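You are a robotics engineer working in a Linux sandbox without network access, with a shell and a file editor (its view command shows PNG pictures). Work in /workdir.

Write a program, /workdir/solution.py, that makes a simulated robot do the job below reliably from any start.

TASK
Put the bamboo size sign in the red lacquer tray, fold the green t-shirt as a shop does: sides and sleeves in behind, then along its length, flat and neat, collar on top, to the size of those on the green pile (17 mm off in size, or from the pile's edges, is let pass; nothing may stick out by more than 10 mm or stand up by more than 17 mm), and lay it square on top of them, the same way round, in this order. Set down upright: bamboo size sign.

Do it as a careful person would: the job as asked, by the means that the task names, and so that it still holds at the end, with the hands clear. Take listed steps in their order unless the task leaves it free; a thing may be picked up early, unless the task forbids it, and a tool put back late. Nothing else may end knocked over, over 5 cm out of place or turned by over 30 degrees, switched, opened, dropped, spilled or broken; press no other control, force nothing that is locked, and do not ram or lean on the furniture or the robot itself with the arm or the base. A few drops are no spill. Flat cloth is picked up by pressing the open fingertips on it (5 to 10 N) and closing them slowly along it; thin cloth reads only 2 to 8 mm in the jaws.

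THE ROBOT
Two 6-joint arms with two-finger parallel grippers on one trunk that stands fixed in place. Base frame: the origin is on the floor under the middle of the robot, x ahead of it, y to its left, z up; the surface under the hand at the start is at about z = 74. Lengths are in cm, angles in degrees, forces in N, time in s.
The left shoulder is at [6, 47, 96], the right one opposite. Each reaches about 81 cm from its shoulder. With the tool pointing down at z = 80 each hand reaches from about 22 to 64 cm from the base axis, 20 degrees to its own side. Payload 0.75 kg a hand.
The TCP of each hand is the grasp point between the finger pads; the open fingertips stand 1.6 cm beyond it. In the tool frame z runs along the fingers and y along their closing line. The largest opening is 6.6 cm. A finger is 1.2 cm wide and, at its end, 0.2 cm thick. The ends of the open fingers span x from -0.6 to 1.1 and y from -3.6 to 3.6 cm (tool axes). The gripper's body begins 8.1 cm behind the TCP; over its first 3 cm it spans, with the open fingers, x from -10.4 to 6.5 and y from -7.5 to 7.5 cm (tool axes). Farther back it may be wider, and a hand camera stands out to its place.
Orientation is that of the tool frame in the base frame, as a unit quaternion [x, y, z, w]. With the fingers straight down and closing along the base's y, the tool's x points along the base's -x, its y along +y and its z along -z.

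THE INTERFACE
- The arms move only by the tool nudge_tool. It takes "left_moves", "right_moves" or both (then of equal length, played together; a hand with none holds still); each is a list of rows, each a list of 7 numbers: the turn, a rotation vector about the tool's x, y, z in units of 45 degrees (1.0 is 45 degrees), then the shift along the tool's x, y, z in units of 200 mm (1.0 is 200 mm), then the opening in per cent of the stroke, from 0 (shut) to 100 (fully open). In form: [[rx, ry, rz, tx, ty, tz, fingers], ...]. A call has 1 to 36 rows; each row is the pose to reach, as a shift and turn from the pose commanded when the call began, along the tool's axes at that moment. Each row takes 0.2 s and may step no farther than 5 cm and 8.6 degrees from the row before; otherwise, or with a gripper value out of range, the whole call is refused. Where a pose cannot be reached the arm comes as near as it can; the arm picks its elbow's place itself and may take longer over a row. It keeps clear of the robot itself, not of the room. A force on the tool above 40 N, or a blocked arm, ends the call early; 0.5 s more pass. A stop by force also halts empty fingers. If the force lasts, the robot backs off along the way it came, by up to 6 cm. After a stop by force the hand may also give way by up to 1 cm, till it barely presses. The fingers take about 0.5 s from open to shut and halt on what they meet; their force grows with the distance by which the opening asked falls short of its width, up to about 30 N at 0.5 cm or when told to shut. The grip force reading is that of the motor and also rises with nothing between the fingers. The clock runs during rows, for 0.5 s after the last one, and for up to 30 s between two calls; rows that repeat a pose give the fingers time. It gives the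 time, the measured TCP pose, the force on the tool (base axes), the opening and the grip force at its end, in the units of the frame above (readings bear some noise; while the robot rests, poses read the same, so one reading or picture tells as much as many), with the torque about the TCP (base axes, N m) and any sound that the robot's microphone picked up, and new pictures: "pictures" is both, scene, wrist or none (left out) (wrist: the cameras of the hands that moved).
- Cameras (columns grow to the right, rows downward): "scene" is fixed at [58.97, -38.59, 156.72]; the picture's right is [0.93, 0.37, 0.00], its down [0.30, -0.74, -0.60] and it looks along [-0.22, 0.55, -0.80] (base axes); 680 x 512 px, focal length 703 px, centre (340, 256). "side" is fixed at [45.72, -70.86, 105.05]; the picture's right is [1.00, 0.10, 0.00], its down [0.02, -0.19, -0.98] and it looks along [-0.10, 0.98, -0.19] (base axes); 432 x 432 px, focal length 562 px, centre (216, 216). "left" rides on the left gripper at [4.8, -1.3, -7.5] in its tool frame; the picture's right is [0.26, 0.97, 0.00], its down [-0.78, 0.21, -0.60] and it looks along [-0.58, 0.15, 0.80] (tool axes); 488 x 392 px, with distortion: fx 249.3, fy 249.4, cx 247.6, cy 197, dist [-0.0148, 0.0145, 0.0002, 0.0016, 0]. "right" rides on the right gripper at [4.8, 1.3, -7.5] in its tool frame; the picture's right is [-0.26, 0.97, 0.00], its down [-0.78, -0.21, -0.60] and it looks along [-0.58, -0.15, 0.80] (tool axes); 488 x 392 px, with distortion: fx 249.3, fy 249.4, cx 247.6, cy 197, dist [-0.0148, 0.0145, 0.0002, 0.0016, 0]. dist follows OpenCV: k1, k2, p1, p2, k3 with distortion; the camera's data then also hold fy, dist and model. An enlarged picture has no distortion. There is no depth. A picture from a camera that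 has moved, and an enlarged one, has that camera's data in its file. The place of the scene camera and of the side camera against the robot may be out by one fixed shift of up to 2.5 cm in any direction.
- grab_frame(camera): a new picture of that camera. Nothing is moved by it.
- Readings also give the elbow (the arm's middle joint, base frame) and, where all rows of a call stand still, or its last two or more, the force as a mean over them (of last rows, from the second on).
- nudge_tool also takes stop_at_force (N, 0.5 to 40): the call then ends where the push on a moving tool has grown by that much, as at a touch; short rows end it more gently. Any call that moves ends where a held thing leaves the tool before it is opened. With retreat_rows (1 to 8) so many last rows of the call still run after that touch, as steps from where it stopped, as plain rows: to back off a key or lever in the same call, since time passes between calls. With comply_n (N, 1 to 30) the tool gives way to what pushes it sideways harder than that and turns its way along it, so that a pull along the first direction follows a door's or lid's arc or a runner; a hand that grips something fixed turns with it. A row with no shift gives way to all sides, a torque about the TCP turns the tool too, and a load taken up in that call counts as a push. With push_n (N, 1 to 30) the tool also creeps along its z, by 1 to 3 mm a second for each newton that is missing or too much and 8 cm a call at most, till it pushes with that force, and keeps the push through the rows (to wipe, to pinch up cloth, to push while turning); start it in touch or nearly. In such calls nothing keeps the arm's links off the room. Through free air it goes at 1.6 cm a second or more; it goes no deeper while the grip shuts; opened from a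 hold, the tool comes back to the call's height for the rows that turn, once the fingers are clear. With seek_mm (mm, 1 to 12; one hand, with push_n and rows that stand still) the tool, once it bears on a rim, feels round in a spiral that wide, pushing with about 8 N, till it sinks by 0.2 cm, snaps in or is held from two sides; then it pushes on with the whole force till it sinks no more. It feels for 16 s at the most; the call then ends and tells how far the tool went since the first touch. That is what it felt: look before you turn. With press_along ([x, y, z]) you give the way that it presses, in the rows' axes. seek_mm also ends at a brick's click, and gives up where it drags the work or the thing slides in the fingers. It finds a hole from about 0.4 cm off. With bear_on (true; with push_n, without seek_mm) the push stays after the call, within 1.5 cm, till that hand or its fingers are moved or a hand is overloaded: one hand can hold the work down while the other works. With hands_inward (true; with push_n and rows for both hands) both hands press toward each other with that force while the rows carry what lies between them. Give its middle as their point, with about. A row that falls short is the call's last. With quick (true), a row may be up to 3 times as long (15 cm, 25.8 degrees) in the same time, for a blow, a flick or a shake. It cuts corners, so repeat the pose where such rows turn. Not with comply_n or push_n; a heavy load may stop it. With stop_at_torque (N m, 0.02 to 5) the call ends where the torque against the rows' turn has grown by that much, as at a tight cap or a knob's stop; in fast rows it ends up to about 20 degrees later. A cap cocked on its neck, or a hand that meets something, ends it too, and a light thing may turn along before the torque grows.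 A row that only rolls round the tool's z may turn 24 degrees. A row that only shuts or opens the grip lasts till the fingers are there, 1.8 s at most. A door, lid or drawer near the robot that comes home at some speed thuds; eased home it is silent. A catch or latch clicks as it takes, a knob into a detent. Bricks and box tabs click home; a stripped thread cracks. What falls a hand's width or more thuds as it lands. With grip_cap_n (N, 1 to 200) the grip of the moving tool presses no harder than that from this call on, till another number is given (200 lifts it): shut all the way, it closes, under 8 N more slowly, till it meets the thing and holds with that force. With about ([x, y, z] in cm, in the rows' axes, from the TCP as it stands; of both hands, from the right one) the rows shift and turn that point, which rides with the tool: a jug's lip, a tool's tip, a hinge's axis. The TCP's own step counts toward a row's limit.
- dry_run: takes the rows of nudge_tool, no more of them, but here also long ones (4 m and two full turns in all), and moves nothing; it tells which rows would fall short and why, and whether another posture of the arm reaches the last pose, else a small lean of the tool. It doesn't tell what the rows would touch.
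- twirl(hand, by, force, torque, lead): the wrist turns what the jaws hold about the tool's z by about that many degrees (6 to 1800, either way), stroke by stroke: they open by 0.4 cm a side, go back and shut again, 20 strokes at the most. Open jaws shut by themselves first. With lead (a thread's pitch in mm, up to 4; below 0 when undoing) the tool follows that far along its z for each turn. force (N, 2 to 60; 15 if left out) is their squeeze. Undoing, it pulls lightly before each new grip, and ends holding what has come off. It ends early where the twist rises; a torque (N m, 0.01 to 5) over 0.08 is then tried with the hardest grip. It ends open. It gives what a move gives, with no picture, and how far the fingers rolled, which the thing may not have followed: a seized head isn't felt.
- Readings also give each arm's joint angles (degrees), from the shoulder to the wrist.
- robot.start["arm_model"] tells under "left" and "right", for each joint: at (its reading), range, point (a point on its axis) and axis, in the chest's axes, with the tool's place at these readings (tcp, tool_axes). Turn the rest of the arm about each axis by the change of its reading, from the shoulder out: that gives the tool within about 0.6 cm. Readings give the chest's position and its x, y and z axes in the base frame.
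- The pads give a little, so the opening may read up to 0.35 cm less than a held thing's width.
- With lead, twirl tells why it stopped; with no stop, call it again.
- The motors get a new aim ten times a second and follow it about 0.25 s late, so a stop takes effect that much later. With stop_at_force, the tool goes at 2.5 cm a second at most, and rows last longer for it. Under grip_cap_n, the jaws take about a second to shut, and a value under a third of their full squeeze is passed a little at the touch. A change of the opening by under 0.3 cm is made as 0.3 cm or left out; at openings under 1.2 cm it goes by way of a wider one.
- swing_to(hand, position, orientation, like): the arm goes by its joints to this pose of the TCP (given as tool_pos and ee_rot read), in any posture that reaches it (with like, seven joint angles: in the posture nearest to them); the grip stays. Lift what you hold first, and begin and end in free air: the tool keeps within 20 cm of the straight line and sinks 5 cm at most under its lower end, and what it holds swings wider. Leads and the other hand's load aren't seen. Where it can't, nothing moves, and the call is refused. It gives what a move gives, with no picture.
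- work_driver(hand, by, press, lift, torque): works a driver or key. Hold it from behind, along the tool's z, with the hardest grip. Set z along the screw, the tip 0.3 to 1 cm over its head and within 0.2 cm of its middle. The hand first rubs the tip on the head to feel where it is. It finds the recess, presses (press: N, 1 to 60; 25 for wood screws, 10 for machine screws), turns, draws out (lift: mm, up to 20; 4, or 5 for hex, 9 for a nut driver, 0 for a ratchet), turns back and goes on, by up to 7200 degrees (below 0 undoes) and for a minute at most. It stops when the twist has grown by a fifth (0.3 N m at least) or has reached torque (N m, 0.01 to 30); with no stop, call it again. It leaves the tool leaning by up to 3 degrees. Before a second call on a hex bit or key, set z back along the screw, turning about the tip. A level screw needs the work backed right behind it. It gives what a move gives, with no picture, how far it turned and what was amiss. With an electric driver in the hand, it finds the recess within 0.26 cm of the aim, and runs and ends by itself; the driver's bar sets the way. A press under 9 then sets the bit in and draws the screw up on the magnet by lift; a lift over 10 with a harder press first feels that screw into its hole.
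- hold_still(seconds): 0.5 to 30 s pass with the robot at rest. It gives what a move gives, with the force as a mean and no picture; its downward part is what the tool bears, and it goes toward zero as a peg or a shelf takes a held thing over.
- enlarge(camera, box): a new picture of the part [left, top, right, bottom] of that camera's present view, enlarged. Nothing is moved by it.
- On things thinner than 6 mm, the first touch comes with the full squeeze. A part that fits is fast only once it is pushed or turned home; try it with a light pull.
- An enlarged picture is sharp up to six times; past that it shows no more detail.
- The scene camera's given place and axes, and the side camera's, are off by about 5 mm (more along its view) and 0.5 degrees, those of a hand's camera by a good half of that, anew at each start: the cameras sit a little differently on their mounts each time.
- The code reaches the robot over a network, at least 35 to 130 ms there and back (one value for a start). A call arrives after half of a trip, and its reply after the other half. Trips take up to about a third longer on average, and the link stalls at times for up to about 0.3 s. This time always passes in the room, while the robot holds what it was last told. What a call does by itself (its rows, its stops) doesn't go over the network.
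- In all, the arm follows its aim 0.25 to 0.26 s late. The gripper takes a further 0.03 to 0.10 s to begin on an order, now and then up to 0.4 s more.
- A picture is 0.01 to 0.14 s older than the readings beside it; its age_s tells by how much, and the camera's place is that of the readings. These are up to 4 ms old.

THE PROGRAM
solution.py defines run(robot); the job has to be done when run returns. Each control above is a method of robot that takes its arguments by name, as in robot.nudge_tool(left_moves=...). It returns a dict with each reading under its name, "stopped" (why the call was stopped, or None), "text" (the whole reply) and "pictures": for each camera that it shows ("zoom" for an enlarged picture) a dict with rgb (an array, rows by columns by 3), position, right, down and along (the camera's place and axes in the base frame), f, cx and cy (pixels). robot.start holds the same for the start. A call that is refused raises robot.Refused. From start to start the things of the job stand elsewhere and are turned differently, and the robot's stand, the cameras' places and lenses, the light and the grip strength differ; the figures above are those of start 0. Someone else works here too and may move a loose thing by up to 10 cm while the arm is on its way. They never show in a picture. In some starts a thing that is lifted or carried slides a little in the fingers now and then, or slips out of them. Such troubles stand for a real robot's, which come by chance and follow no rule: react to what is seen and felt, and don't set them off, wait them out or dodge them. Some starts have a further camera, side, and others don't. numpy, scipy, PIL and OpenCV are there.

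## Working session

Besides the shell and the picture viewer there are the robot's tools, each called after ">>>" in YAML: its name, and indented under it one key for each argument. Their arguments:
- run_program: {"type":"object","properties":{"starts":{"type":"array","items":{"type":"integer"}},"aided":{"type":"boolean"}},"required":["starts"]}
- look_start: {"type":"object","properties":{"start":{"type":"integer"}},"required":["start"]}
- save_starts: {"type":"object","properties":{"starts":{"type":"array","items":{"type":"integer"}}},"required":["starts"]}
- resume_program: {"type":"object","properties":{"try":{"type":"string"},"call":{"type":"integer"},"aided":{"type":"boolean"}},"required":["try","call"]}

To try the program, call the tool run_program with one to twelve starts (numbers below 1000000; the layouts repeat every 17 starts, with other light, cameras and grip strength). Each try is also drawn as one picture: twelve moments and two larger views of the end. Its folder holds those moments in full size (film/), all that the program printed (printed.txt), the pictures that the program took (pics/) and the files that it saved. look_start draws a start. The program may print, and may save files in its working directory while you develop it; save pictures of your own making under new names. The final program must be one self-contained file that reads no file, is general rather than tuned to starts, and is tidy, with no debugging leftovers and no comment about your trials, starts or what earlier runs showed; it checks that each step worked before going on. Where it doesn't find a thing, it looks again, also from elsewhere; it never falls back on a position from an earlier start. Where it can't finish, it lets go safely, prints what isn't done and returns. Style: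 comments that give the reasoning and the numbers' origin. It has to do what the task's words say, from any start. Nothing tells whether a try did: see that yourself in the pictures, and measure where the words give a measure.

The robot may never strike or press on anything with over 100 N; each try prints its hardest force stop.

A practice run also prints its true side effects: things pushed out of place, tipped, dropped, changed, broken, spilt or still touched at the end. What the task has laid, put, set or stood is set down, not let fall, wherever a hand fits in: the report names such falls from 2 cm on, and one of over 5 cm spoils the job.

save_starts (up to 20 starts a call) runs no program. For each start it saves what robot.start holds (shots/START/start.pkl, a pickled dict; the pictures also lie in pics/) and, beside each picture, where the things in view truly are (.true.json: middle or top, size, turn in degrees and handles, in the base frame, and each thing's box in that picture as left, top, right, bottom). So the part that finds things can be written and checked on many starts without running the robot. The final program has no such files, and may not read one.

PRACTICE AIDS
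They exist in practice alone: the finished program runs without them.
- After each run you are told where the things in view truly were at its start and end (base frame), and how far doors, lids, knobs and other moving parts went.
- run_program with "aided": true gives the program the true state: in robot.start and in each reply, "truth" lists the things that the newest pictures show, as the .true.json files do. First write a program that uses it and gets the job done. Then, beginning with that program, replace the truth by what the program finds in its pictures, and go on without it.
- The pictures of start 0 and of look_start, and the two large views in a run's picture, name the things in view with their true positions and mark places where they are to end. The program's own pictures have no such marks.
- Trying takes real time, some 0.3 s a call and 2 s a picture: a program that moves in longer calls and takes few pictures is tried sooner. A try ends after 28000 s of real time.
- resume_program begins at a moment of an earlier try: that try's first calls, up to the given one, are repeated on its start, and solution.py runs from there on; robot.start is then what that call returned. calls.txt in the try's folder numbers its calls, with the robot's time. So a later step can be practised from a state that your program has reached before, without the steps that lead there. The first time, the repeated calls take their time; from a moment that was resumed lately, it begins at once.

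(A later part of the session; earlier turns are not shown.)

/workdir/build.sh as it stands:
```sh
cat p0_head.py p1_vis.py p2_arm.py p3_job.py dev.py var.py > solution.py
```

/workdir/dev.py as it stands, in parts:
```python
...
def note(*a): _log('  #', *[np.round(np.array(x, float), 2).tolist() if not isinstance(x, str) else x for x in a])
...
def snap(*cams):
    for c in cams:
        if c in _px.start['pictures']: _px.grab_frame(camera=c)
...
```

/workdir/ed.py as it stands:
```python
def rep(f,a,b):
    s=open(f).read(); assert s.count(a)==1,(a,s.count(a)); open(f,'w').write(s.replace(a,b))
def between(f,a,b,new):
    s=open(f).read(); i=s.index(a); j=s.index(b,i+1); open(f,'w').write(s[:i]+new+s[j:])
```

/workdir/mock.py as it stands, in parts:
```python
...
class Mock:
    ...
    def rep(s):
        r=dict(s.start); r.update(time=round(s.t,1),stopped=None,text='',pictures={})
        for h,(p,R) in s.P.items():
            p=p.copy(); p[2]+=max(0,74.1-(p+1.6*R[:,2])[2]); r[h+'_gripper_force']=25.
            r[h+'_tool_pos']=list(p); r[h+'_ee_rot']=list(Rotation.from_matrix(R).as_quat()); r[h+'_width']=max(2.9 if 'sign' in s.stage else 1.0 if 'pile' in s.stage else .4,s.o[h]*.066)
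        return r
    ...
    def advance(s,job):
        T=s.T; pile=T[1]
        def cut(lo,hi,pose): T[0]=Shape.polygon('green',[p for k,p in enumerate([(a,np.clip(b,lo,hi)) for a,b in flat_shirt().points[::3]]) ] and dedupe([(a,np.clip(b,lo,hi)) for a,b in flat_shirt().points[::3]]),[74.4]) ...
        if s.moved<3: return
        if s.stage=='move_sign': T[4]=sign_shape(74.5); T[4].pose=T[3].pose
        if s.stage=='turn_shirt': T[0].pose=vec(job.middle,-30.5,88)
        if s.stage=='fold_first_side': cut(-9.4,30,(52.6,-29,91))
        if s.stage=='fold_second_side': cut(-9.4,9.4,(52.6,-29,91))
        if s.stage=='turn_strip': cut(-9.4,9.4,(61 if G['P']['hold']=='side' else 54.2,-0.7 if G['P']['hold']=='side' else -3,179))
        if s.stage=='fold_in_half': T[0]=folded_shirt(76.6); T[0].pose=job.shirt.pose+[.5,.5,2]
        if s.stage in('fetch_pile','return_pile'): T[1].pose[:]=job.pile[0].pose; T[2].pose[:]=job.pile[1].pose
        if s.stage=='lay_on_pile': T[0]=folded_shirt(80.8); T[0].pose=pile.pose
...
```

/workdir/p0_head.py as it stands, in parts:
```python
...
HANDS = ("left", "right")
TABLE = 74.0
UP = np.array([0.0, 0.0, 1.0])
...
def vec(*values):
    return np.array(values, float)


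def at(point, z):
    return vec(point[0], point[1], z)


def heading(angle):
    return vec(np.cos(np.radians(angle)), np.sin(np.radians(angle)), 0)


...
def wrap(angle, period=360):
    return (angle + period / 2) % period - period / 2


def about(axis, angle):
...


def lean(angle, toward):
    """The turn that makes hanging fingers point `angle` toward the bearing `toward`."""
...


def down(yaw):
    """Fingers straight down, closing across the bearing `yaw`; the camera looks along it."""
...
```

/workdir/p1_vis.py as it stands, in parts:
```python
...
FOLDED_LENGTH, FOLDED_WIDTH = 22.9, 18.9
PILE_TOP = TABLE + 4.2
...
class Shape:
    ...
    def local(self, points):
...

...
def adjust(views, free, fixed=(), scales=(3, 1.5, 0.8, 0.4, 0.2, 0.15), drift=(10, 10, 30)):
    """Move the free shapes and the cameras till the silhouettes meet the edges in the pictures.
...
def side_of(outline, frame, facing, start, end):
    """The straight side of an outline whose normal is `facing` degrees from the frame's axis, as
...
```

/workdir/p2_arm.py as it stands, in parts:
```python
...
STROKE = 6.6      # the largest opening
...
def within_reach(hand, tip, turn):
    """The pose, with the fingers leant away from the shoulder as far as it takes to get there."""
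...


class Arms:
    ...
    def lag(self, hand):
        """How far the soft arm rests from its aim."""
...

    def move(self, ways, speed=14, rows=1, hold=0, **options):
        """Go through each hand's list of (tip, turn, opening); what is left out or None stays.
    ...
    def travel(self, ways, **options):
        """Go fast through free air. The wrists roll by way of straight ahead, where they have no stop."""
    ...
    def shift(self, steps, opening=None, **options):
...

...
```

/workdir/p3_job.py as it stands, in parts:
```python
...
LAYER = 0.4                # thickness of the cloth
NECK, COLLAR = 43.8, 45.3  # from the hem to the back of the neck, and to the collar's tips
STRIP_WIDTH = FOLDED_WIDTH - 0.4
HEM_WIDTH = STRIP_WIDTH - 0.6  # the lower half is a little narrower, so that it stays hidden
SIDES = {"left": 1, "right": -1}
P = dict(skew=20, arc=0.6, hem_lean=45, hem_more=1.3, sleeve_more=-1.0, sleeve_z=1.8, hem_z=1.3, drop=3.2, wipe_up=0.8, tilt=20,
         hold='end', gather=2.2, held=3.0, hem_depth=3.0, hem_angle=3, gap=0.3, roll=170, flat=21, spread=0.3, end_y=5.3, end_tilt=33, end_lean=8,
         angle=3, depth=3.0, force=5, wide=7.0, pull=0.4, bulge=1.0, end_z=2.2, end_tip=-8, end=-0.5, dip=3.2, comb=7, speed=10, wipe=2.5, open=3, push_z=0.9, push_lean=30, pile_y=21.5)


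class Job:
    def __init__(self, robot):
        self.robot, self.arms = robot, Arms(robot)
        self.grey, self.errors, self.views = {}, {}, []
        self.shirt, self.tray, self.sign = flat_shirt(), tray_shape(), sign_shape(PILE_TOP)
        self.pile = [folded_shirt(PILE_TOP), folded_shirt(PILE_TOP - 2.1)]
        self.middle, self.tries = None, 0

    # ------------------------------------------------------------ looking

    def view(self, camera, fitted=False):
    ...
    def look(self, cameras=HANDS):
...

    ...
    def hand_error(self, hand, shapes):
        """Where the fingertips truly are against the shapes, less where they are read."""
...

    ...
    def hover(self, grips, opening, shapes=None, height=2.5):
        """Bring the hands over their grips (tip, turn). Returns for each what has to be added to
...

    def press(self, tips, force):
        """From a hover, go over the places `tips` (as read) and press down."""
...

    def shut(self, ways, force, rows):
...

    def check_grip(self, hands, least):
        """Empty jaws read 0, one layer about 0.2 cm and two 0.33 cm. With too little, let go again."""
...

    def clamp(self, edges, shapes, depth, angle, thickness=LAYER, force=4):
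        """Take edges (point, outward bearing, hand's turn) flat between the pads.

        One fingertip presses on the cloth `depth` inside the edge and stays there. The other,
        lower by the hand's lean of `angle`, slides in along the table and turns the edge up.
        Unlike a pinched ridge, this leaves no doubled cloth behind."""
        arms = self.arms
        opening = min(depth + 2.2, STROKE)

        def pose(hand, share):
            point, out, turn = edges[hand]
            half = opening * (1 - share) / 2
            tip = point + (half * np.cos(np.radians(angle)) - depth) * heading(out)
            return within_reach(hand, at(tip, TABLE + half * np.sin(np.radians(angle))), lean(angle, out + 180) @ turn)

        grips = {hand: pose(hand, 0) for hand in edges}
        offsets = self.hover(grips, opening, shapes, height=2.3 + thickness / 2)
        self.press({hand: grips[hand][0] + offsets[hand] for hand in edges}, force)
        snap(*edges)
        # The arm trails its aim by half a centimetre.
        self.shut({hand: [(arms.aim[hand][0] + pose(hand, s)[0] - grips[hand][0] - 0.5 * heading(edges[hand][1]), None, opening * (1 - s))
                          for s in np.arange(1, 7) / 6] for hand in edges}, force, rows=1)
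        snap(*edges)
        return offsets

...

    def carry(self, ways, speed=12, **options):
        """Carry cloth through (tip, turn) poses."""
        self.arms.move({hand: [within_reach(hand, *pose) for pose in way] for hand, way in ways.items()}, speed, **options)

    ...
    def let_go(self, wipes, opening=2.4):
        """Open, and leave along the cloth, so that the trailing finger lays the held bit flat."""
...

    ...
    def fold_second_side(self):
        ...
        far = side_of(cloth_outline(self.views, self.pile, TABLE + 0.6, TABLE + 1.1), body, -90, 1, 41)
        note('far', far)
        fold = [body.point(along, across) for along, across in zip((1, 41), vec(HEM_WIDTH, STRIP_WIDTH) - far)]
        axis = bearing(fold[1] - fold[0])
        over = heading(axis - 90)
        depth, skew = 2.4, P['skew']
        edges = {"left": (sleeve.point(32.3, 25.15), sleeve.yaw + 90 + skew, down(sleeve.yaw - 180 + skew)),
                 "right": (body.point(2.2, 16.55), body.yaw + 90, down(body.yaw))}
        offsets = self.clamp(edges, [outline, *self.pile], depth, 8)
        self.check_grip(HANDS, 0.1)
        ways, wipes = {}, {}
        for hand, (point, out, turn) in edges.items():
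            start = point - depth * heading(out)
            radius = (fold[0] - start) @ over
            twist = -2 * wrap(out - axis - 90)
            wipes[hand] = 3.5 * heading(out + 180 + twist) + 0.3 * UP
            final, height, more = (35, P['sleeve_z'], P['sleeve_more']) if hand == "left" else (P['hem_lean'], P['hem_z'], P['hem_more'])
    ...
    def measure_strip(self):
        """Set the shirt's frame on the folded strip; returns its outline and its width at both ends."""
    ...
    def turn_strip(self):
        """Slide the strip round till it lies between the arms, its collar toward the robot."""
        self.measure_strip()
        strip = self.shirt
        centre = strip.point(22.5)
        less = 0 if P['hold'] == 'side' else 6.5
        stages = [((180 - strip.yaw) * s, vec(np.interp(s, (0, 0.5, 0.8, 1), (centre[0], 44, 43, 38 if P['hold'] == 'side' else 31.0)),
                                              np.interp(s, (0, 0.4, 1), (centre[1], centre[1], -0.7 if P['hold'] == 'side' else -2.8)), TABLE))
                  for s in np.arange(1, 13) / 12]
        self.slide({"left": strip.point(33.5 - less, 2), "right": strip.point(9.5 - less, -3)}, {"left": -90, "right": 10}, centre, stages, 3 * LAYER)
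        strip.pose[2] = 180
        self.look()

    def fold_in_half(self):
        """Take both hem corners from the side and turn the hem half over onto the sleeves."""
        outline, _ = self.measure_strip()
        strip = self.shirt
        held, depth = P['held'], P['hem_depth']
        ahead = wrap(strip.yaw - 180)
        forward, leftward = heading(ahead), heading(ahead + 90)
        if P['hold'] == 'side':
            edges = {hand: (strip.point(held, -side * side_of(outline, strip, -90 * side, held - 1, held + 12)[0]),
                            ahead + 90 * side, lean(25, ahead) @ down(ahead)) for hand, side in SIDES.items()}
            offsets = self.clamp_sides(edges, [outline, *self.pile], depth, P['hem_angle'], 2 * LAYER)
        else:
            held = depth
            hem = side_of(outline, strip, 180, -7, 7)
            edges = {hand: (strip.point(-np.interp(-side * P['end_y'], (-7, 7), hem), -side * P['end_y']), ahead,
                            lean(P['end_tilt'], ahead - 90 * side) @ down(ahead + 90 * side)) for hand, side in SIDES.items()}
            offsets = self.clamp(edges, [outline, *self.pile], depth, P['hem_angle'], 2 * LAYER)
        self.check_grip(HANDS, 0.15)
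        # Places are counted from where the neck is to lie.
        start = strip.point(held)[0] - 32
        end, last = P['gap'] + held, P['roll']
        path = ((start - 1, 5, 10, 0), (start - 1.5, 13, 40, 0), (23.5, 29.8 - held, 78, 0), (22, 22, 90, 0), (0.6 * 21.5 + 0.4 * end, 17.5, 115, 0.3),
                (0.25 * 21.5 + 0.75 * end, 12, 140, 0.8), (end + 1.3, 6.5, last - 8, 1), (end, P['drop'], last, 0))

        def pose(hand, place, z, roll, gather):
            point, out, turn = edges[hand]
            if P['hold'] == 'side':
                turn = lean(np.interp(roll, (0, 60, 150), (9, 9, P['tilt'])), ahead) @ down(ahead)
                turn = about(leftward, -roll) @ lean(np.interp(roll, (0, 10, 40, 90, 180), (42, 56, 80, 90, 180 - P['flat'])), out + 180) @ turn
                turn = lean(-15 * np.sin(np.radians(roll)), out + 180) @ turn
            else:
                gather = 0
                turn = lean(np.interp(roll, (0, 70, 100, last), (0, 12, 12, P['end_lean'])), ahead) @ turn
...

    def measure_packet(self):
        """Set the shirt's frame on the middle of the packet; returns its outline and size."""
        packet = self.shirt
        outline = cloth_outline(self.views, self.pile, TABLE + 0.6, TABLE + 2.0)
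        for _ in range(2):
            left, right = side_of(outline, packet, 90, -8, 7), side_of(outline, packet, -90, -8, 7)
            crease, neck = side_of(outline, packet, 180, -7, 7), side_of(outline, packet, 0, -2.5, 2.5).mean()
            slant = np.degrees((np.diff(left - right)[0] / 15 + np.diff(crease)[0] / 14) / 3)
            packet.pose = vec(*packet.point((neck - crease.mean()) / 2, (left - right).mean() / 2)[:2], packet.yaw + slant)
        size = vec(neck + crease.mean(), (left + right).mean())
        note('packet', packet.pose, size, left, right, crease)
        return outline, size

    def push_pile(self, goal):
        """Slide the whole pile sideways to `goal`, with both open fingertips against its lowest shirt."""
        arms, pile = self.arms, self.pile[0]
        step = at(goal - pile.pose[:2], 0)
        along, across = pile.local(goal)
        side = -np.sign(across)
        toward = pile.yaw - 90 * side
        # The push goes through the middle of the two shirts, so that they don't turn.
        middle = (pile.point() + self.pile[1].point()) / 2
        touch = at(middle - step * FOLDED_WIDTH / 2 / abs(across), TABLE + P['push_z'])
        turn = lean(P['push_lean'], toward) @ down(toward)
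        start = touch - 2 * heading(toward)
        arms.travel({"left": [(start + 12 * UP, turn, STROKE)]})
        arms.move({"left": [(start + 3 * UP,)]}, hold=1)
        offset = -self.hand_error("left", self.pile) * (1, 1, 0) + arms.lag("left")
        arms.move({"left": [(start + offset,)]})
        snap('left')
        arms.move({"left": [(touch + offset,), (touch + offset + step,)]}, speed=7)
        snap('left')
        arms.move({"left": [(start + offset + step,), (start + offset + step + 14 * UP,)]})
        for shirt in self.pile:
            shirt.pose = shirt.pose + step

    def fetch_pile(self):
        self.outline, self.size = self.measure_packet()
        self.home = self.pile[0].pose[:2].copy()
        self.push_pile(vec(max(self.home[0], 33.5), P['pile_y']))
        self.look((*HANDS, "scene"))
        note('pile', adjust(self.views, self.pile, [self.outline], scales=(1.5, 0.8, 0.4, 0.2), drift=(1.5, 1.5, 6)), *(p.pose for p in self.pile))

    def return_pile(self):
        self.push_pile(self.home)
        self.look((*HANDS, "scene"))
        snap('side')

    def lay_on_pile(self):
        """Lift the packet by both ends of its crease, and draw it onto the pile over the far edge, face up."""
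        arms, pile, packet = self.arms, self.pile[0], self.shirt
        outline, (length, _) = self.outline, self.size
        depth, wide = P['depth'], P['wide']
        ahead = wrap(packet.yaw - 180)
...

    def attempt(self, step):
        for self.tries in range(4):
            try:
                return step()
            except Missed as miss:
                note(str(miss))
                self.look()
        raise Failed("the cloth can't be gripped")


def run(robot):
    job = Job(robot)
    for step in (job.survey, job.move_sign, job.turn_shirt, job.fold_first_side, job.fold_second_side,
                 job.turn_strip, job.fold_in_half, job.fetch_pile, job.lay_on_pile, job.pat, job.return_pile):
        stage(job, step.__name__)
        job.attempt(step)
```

View /workdir/v/a.jpg

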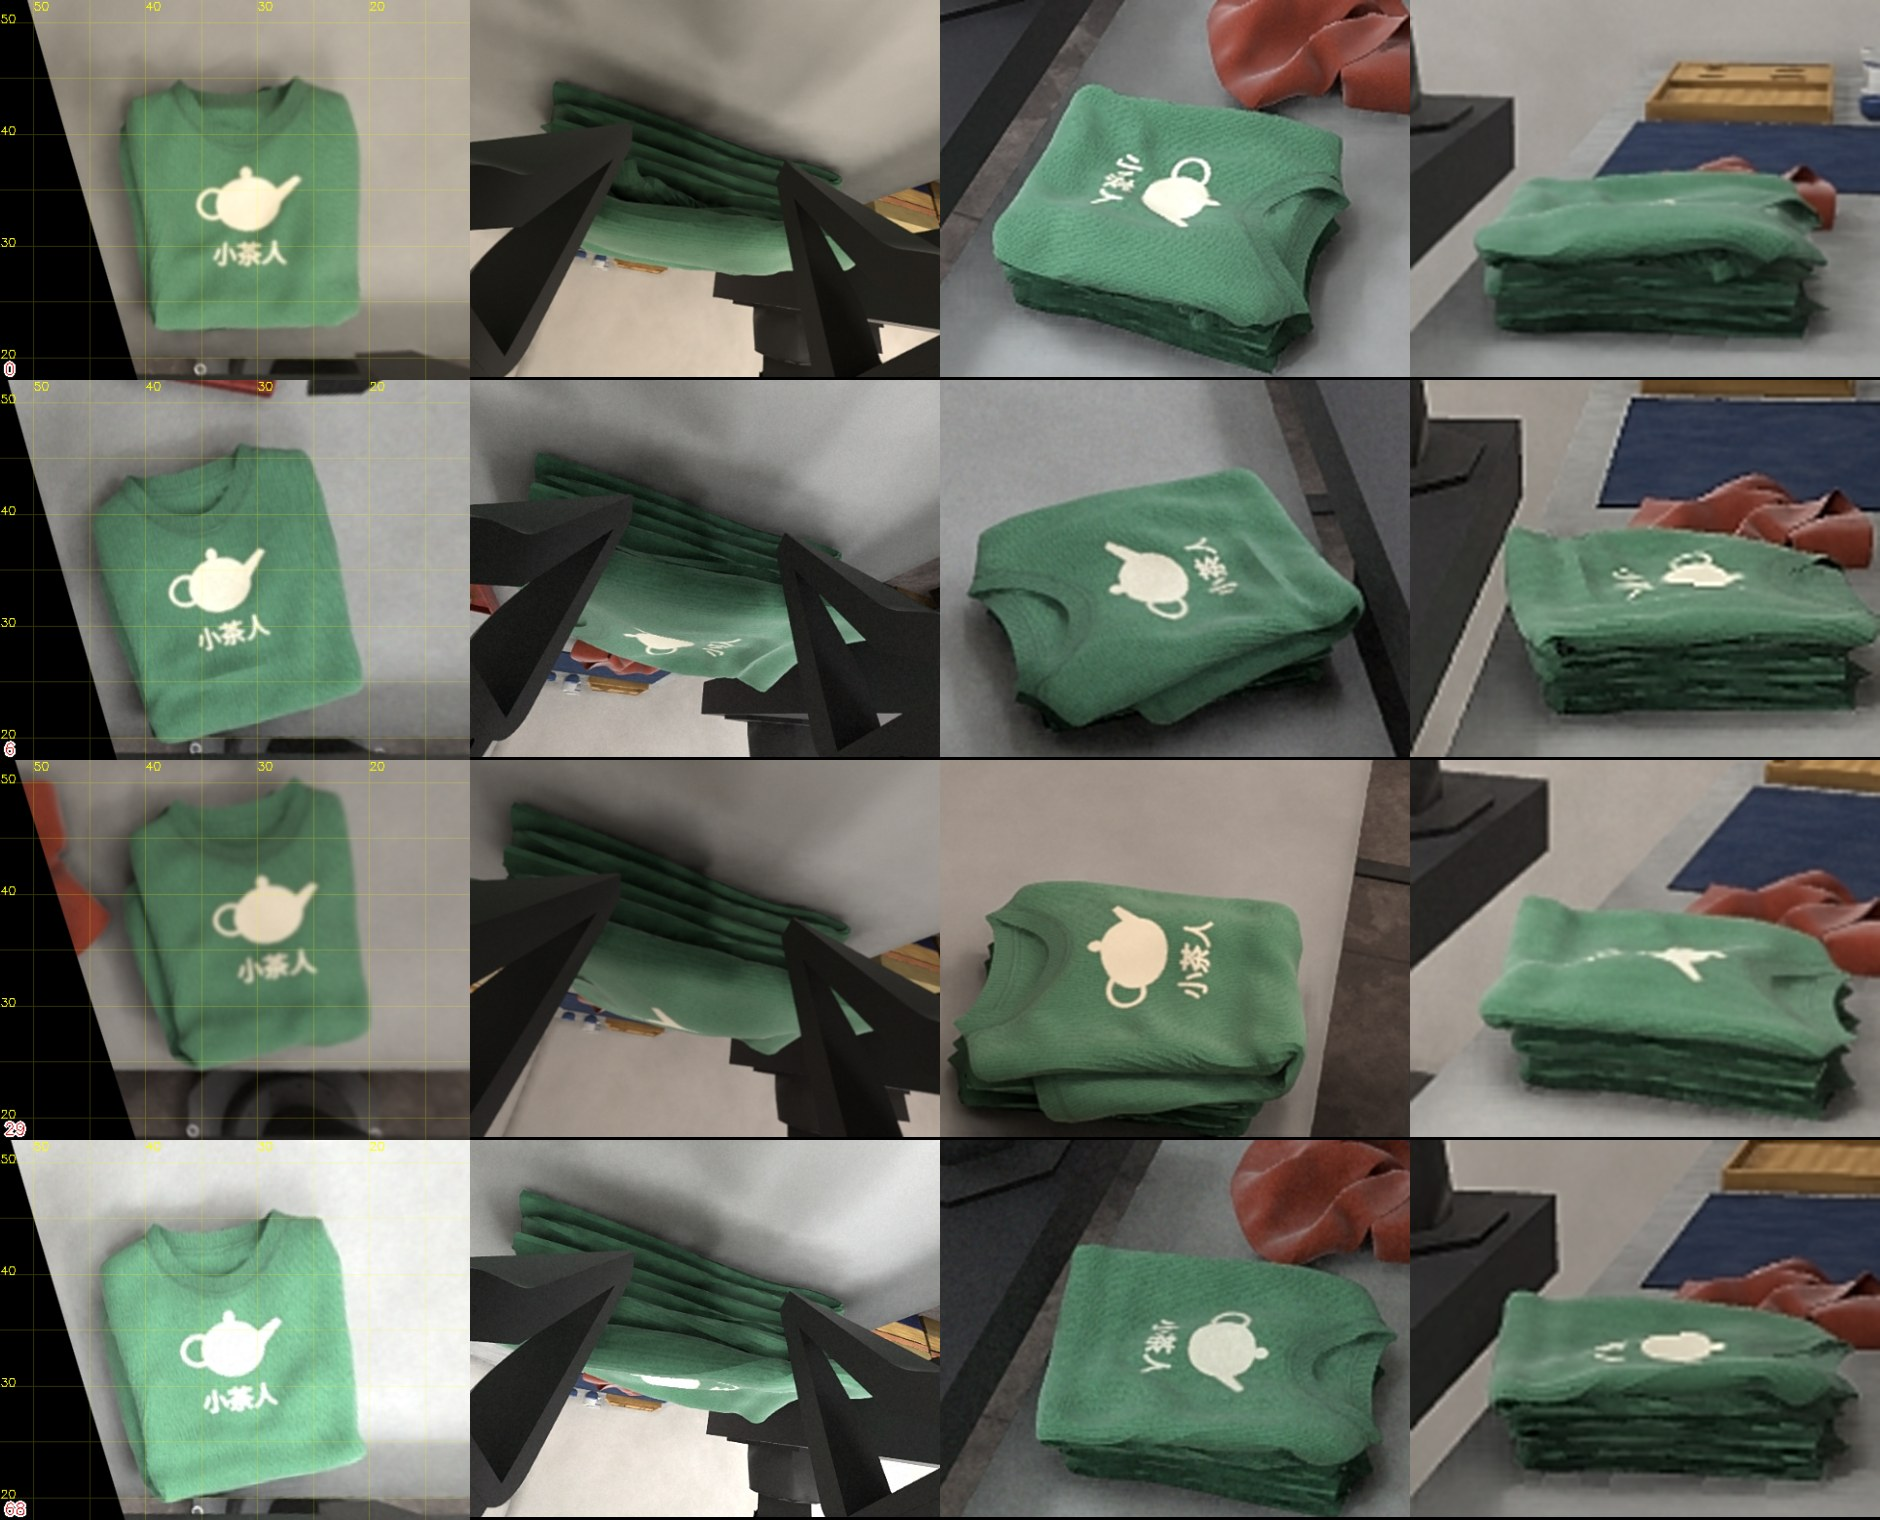

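```bash
cd /workdir && cp p3_job.py old/p3_job_015.py && python3 - <<'E'
from ed import *
f='p3_job.py'
s=open(f).read()
def cut(a,b,new):
    global s
    i=s.index(a); j=s.index(b,i); s=s[:i]+new+s[j:]
cut('P = dict(','\n\nclass Job','''P = dict(skew=20, arc=0.6, hem_lean=45, hem_more=1.3, sleeve_more=-1.0, sleeve_z=1.8, hem_z=1.3, drop=3.2, wipe_up=0.8,
         hem_depth=3.0, hem_step=0.4, hem_most=15, gap=-0.7, spread=0.2, end_y=6.0, end_tilt=32,
         step=1.3, most=28, depth=4.2, force=5, wide=6.5, pull=0.2, bulge=1.0, end_z=2.2, end_tip=-8, end=0.0, dip=3.2, comb=7, speed=10, wipe=4.0, wipe_z=0.4, open=3,
         push_z=0.9, push_lean=30, pile_y=22.5, same=True)
''')
s=s.replace("STRIP_WIDTH = FOLDED_WIDTH - 0.4","STRIP_WIDTH = FOLDED_WIDTH - 0.9").replace("HEM_WIDTH = STRIP_WIDTH - 0.6","HEM_WIDTH = STRIP_WIDTH - 0.8")
cut('    def clamp(self','    def carry(self','''    def clamp(self, edges, shapes, depth, step, most, thickness=LAYER, force=4):
        """Take edges (point, outward bearing, hand's turn) flat between the pads.

        One fingertip presses on the cloth `depth` inside the edge and stays there. The other
        slides in along the table and turns the edge up; the hand leans, by `most` degrees at most,
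        to keep that one lower by `step`. Unlike a pinched ridge, this leaves no doubled cloth."""
        arms = self.arms
        opening = min(depth + 2.2, STROKE)

        def pose(hand, share):
            point, out, turn = edges[hand]
            half = opening * (1 - share) / 2
            angle = min(np.arctan2(step, 2 * half), np.radians(most))
            tip = at(point + (half * np.cos(angle) - depth) * heading(out), TABLE + half * np.sin(angle))
            return within_reach(hand, tip, lean(np.degrees(angle), out + 180) @ turn)

        grips = {hand: pose(hand, 0) for hand in edges}
        offsets = self.hover(grips, opening, shapes, height=2.3 + thickness / 2)
        self.press({hand: grips[hand][0] + offsets[hand] for hand in edges}, force)
        snap(*edges)
        # The arm trails its aim by half a centimetre.
        self.shut({hand: [(arms.aim[hand][0] + pose(hand, s)[0] - grips[hand][0] - 0.5 * heading(edges[hand][1]), pose(hand, s)[1], opening * (1 - s))
                          for s in np.arange(1, 7) / 6] for hand in edges}, force, rows=1)
        snap(*edges)
        return offsets

''')
s=s.replace("[outline, *self.pile], depth, 8)","[outline, *self.pile], depth, 0.65, 8)")
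s=s.replace("        less = 0 if P['hold'] == 'side' else 6.5\n","").replace("38 if P['hold'] == 'side' else 31.0","31").replace("-0.7 if P['hold'] == 'side' else -2.8","-0.3").replace("33.5 - less","27").replace("9.5 - less","3")
cut('    def fold_in_half(self','    def measure_packet(self','''    def fold_in_half(self):
        """Take the hem through both flaps, and turn the hem half over onto the sleeves."""
        outline, _ = self.measure_strip()
        strip, depth = self.shirt, P['hem_depth']
        ahead = wrap(strip.yaw - 180)
        hem = side_of(outline, strip, 180, -7, 7)
        edges = {hand: (strip.point(-np.interp(-side * P['end_y'], (-7, 7), hem), -side * P['end_y']), ahead,
                        lean(P['end_tilt'], ahead - 90 * side) @ down(ahead + 90 * side)) for hand, side in SIDES.items()}
        offsets = self.clamp(edges, [outline, *self.pile], depth, P['hem_step'], P['hem_most'], 2 * LAYER)
        self.check_grip(HANDS, 0.15)
        # Places are counted from where the neck is to lie.
        neck, end = strip.point(strip.point()[0] - 25.5), P['gap'] + depth
        path = ((strip.point()[0] - 27, 5, 2), (35, 16, 15), (28, 19, 12), (21, 20.5, 12), (13.5, 17.5, 10), (7, 12, 8), (end + 1.3, 6.5, 5), (end, P['drop'], 3))
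        ways = {hand: [(neck + place * heading(ahead) + z * UP + offsets[hand] + side * (P['end_y'] + P['spread']) * heading(ahead + 90),
                        lean(angle, ahead) @ edges[hand][2]) for place, z, angle in path] for hand, side in SIDES.items()}
        self.carry({hand: way[:-1] for hand, way in ways.items()})
        self.carry({hand: way[-1:] for hand, way in ways.items()}, speed=6)
        self.let_go({hand: -3 * heading(ahead) + P['wipe_up'] * UP for hand in HANDS})
        self.arms.move({hand: [(vec(34, side * 20, TABLE + 24), lean(25, -120 * side) @ down(side * 30))] for hand, side in SIDES.items()}, speed=45, quick=True)
        self.shirt.pose = vec(*(neck + 10.5 * heading(ahead))[:2], strip.yaw)
        note('packet aim', self.shirt.pose)
        self.look()
        snap('side')

''')
cut('    def push_pile(self','    def attempt(self','''    def push_pile(self, goal):
        """Slide the whole pile sideways to the pose `goal`, with both open fingertips against its lowest shirt."""
        arms, pile = self.arms, self.pile[0]
        step = at(goal - pile.pose, 0)
        across = pile.local(goal)[1]
        toward = pile.yaw + 90 * np.sign(across)
        # The push goes through the middle of the two shirts, so that they don't turn.
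        middle = (pile.point() + self.pile[1].point()) / 2
        touch = at(middle - step * FOLDED_WIDTH / 2 / abs(across), TABLE + P['push_z'])
        turn = lean(P['push_lean'], toward) @ down(toward)
        start = touch - 2 * heading(toward)
        arms.travel({"left": [(start + 12 * UP, turn, STROKE)]})
        arms.move({"left": [(start + 3 * UP,)]}, hold=1)
        offset = -self.hand_error("left", self.pile) * (1, 1, 0) + arms.lag("left")
        turn = about(UP, goal[2] - pile.yaw - 2 - self.errors["left"][5]) @ turn
        arms.move({"left": [(start + offset,), (touch + offset,), (touch + offset + step, turn)]}, speed=7)
        arms.move({"left": [(start + offset + step,), (start + offset + step + 12 * UP,)]}, speed=20)
        for shirt in self.pile:
            shirt.pose = shirt.pose + step

    def fetch_pile(self):
        self.outline, self.size = self.measure_packet()
        self.home = self.pile[0].pose.copy()
        self.push_pile(vec(max(self.home[0], 33.5), P['pile_y'], self.home[2]))
        self.look((*HANDS, "scene"))
        note('pile', adjust(self.views, self.pile, [self.outline], scales=(1.5, 0.8, 0.4, 0.2), drift=(1.5, 1.5, 6)), *(p.pose for p in self.pile))

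    def return_pile(self):
        self.push_pile(self.home)
        self.look((*HANDS, "scene"))
        snap('side')

    def lay_on_pile(self):
        """Lift the packet by both ends of its crease, and draw it onto the pile over the far edge, face up."""
        arms, pile, packet = self.arms, self.pile[0], self.shirt
        outline, (length, _) = self.measure_packet() if self.tries else (self.outline, self.size)
        depth, wide = P['depth'], P['wide']
        ahead = wrap(packet.yaw - 180)
        crease = side_of(outline, packet, 180, -7, 7)

        def turn(hand, yaw):
            inward = yaw - 90 * SIDES[hand]
            if P['same']:
                return lean(17 if hand == "left" else 23, inward) @ down(yaw - 90)
            return lean(20 if hand == "left" else 41, inward) @ down(inward)

        def ways(frame, yaw, path):
            return {hand: [(frame + along * heading(yaw) + z * UP + offsets[hand] + side * (wide + P['pull']) * heading(yaw + 90),
                            lean(angle, yaw) @ turn(hand, yaw)) for along, z, angle in path] for hand, side in SIDES.items()}

        # Places are counted from the pile's far edge.
        far, end = pile.point(FOLDED_LENGTH / 2, 0, PILE_TOP), P['end'] + 0.5 + 0.7 * depth - FOLDED_LENGTH
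        offsets = dict.fromkeys(HANDS, np.zeros(3))
        at_pile = self.hover({hand: within_reach(hand, *way[0]) for hand, way in ways(far, pile.yaw, [(end, 2, 0)]).items()}, STROKE, [outline, *self.pile])
        edges = {hand: (packet.point(-np.interp(-side * wide, (-7, 7), crease), -side * wide), ahead, turn(hand, ahead)) for hand, side in SIDES.items()}
        offsets = self.clamp(edges, [outline, *self.pile], depth, P['step'], P['most'], 12 * LAYER, P['force'])
        self.check_grip(HANDS, 0.55 if self.tries < 2 else 0.15)
        hang = 23 - 0.7 * depth
        high = PILE_TOP - TABLE + hang + 2.5
        self.carry(ways(packet.point(depth - length / 2), ahead, ((-0.5, 4, -20), (-2, 13, -5), (-2, 20, 0), (2, high, 0))), speed=P['speed'])
        snap('side', 'scene')
        offsets = at_pile
        self.carry(ways(far, pile.yaw, ((2.5, hang + 2.5, 0), (2.5, hang - P['dip'], 0))), speed=P['speed'], hold=1)
        snap('side', 'scene')
        self.carry(ways(far, pile.yaw, ((2.5 - P['comb'], hang - P['dip'], 0), (end / 2 - 2, hang / 2 + 2 + P['bulge'], 0))), speed=8)
        snap('side', 'scene')
        note('lag', *(arms.lag(h) for h in HANDS))
        offsets = {hand: at_pile[hand] + arms.lag(hand) for hand in HANDS}
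        self.carry(ways(far, pile.yaw, [(end + 2.5, P['end_z'] + 2.5, P['end_tip'] * 0.7)]), speed=8)
        note('lag', *(arms.lag(h) for h in HANDS))
        offsets = {hand: at_pile[hand] + arms.lag(hand) for hand in HANDS}
        self.carry(ways(far, pile.yaw, [(end, P['end_z'], P['end_tip'])]), speed=8)
        note('lag', *(arms.lag(h) for h in HANDS))
        snap('side', 'left', 'right')
        self.let_go({hand: -P['wipe'] * heading(pile.yaw) + P['wipe_z'] * UP for hand in HANDS}, opening=P['open'])
        snap('side', 'scene')
        offsets = at_pile
        arms.move({hand: [(*way[0], 2)] for hand, way in ways(far, pile.yaw, [(2.6 - FOLDED_LENGTH, 6.5, -8)]).items()})
        arms.shift(dict.fromkeys(HANDS, -3.5 * UP), rows=3, hold=5, push_n=4)
        arms.shift(dict.fromkeys(HANDS, 6 * UP), speed=8)
        self.look((*HANDS, "scene"))
        snap('side')

''')
s=s.replace("job.pat, ","")
open(f,'w').write(s)
rep('mock.py',"(61 if G['P']['hold']=='side' else 54.2,-0.7 if G['P']['hold']=='side' else -3,179)","(54.4,-0.5,179)")
E
cat > var.py <<'E'
STOP_AT = None
VARIANTS = {100: dict(), 101: dict(same=False, wide=6.9, most=20), 102: dict(step=0.8, most=20, end_tip=15), 103: dict(step=1.9, most=32, hem_step=0.7), 104: dict(depth=3.4, hem_step=0.2, hem_most=4),
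 105: dict(wide=5.6, wipe=2, open=4.5), 106: dict(same=False, wide=7.2, end_tip=15), 107: dict(force=9, hem_step=0.7, hem_most=25), 108: dict(wide=7.3, end_y=6.7), 109: dict(step=1.9, depth=3.4, dip=1.5),
 110: dict(pull=-0.4), 112: dict(pull=0.8, end_tip=15, wipe=3)}
E
sh build.sh; python3 mock.py q 100 101 102 103 105 106 107 110 112
```

```text
100 sim time 161 {'fold_second_side l platform': 0.3, 'turn_strip l platform': 1.7, 'fold_in_half l table': 0.7, 'fold_in_half l platform': 1.2, 'fold_in_half l pile': 1.6, 'fold_in_half r table': 1.3, 'fold_in_half r platform': 1.1, 'fetch_pile l pile': 1.1, 'lay_on_pile hands': -0.5, 'lay_on_pile l platform': 1.4, 'lay_on_pile l pile': 0.3, 'lay_on_pile r reach': 0.6, 'lay_on_pile r platform': 0.5, 'return_pile l pile': 1.5}
101 sim time 161 {'fold_second_side l platform': 0.3, 'turn_strip l platform': 1.8, 'fold_in_half l table': 0.8, 'fold_in_half l platform': 1.2, 'fold_in_half l pile': 0.1, 'fold_in_half r table': 1.3, 'fold_in_half r platform': 1.1, 'fetch_pile l pile': 0.9, 'lay_on_pile hands': -0.6, 'lay_on_pile l pile': -0.6, 'lay_on_pile r reach': 0.2, 'lay_on_pile r table': 0.2, 'lay_on_pile r pile': -0.4, 'return_pile l pile': 0.9}
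102 sim time 162 {'move_sign l wall': 1.3, 'fold_second_side l platform': 0.3, 'turn_strip l platform': 1.7, 'fold_in_half l table': 0.7, 'fold_in_half l platform': 1.2, 'fold_in_half l pile': 1.6, 'fold_in_half r table': 1.3, 'fold_in_half r platform': 1.0, 'fetch_pile l pile': 0.9, 'lay_on_pile hands': -0.5, 'lay_on_pile l sing': 1.5, 'lay_on_pile l platform': 1.4, 'lay_on_pile l pile': 0.5, 'lay_on_pile r j6': 1.6, 'lay_on_pile r reach': 0.6, 'lay_on_pile r platform': 0.5, 'return_pile l pile': 0.9}
103 sim time 161 {'fold_second_side l platform': 0.3, 'turn_strip l platform': 1.7, 'fold_in_half l table': 0.7, 'fold_in_half l platform': 1.2, 'fold_in_half l pile': 1.6, 'fold_in_half r table': 1.1, 'fold_in_half r platform': 1.2, 'fetch_pile l pile': 0.9, 'lay_on_pile hands': -0.5, 'lay_on_pile l platform': 1.4, 'lay_on_pile l pile': -0.4, 'lay_on_pile r reach': 0.3, 'lay_on_pile r table': 1.0, 'lay_on_pile r platform': 0.5, 'return_pile l pile': 1.6}
105 sim time 161 {'fold_second_side l platform': 0.3, 'turn_strip l platform': 1.7, 'fold_in_half l table': 0.7, 'fold_in_half l platform': 1.2, 'fold_in_half l pile': 1.8, 'fold_in_half r table': 1.3, 'fold_in_half r platform': 1.0, 'fetch_pile l pile': 0.9, 'lay_on_pile hands': -0.6, 'lay_on_pile l platform': 1.4, 'lay_on_pile l pile': 0.1, 'lay_on_pile r reach': 0.2, 'lay_on_pile r table': 1.8, 'lay_on_pile r platform': 0.2, 'return_pile l pile': 0.9}
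106 sim time 161 {'fold_second_side l platform': 0.3, 'turn_strip l platform': 1.7, 'fold_in_half l table': 0.7, 'fold_in_half l platform': 1.2, 'fold_in_half l pile': 1.6, 'fold_in_half r table': 1.3, 'fold_in_half r platform': 0.9, 'fetch_pile l pile': 0.9, 'lay_on_pile hands': -0.5, 'lay_on_pile l sing': 1.2, 'lay_on_pile l platform': 1.1, 'lay_on_pile l pile': -0.1, 'lay_on_pile r table': -0.2, 'lay_on_pile r platform': -0.5, 'lay_on_pile r pile': -0.2, 'return_pile l pile': 1.4}
107 sim time 162 {'fold_second_side l platform': 0.3, 'turn_strip l platform': 1.7, 'fold_in_half l table': -1.4, 'fold_in_half l platform': 1.2, 'fold_in_half l pile': 1.6, 'fold_in_half r table': -0.8, 'fold_in_half r platform': 1.1, 'fetch_pile l pile': 0.9, 'lay_on_pile hands': -0.5, 'lay_on_pile l platform': 1.4, 'lay_on_pile l pile': -0.1, 'lay_on_pile r reach': 0.6, 'lay_on_pile r table': 1.6, 'lay_on_pile r platform': 0.5, 'return_pile l pile': 0.9}
110 sim time 161 {'turn_shirt l platform': -0.9, 'turn_shirt r platform': 1.3, 'fold_second_side l platform': 0.3, 'fold_second_side r wall': 0.7, 'turn_strip l platform': 1.7, 'turn_strip r wall': -1.3, 'fold_in_half l table': 0.8, 'fold_in_half l wall': 1.3, 'fold_in_half l platform': 1.2, 'fold_in_half l pile': 1.8, 'fold_in_half r table': 1.4, 'fold_in_half r wall': 1.4, 'fold_in_half r platform': 1.2, 'fetch_pile l platform': -0.1, 'fetch_pile l pile': 0.9, 'lay_on_pile hands': -0.8, 'lay_on_pile l platform': 1.4, 'lay_on_pile l pile': 0.3, 'lay_on_pile r reach': 0.3, 'lay_on_pile r platform': 0.2, 'return_pile l pile': 0.9}
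112 sim time 161 {'fold_second_side l platform': 0.3, 'fold_in_half l table': 0.8, 'fold_in_half l platform': 1.2, 'fold_in_half l pile': -0.1, 'fold_in_half r table': 1.3, 'fold_in_half r platform': 1.1, 'fetch_pile l pile': 1.5, 'lay_on_pile hands': 0.2, 'lay_on_pile l sing': 1.7, 'lay_on_pile l pile': -0.8, 'lay_on_pile r reach': 0.3, 'lay_on_pile r table': 1.8, 'return_pile l pile': 1.6}
```

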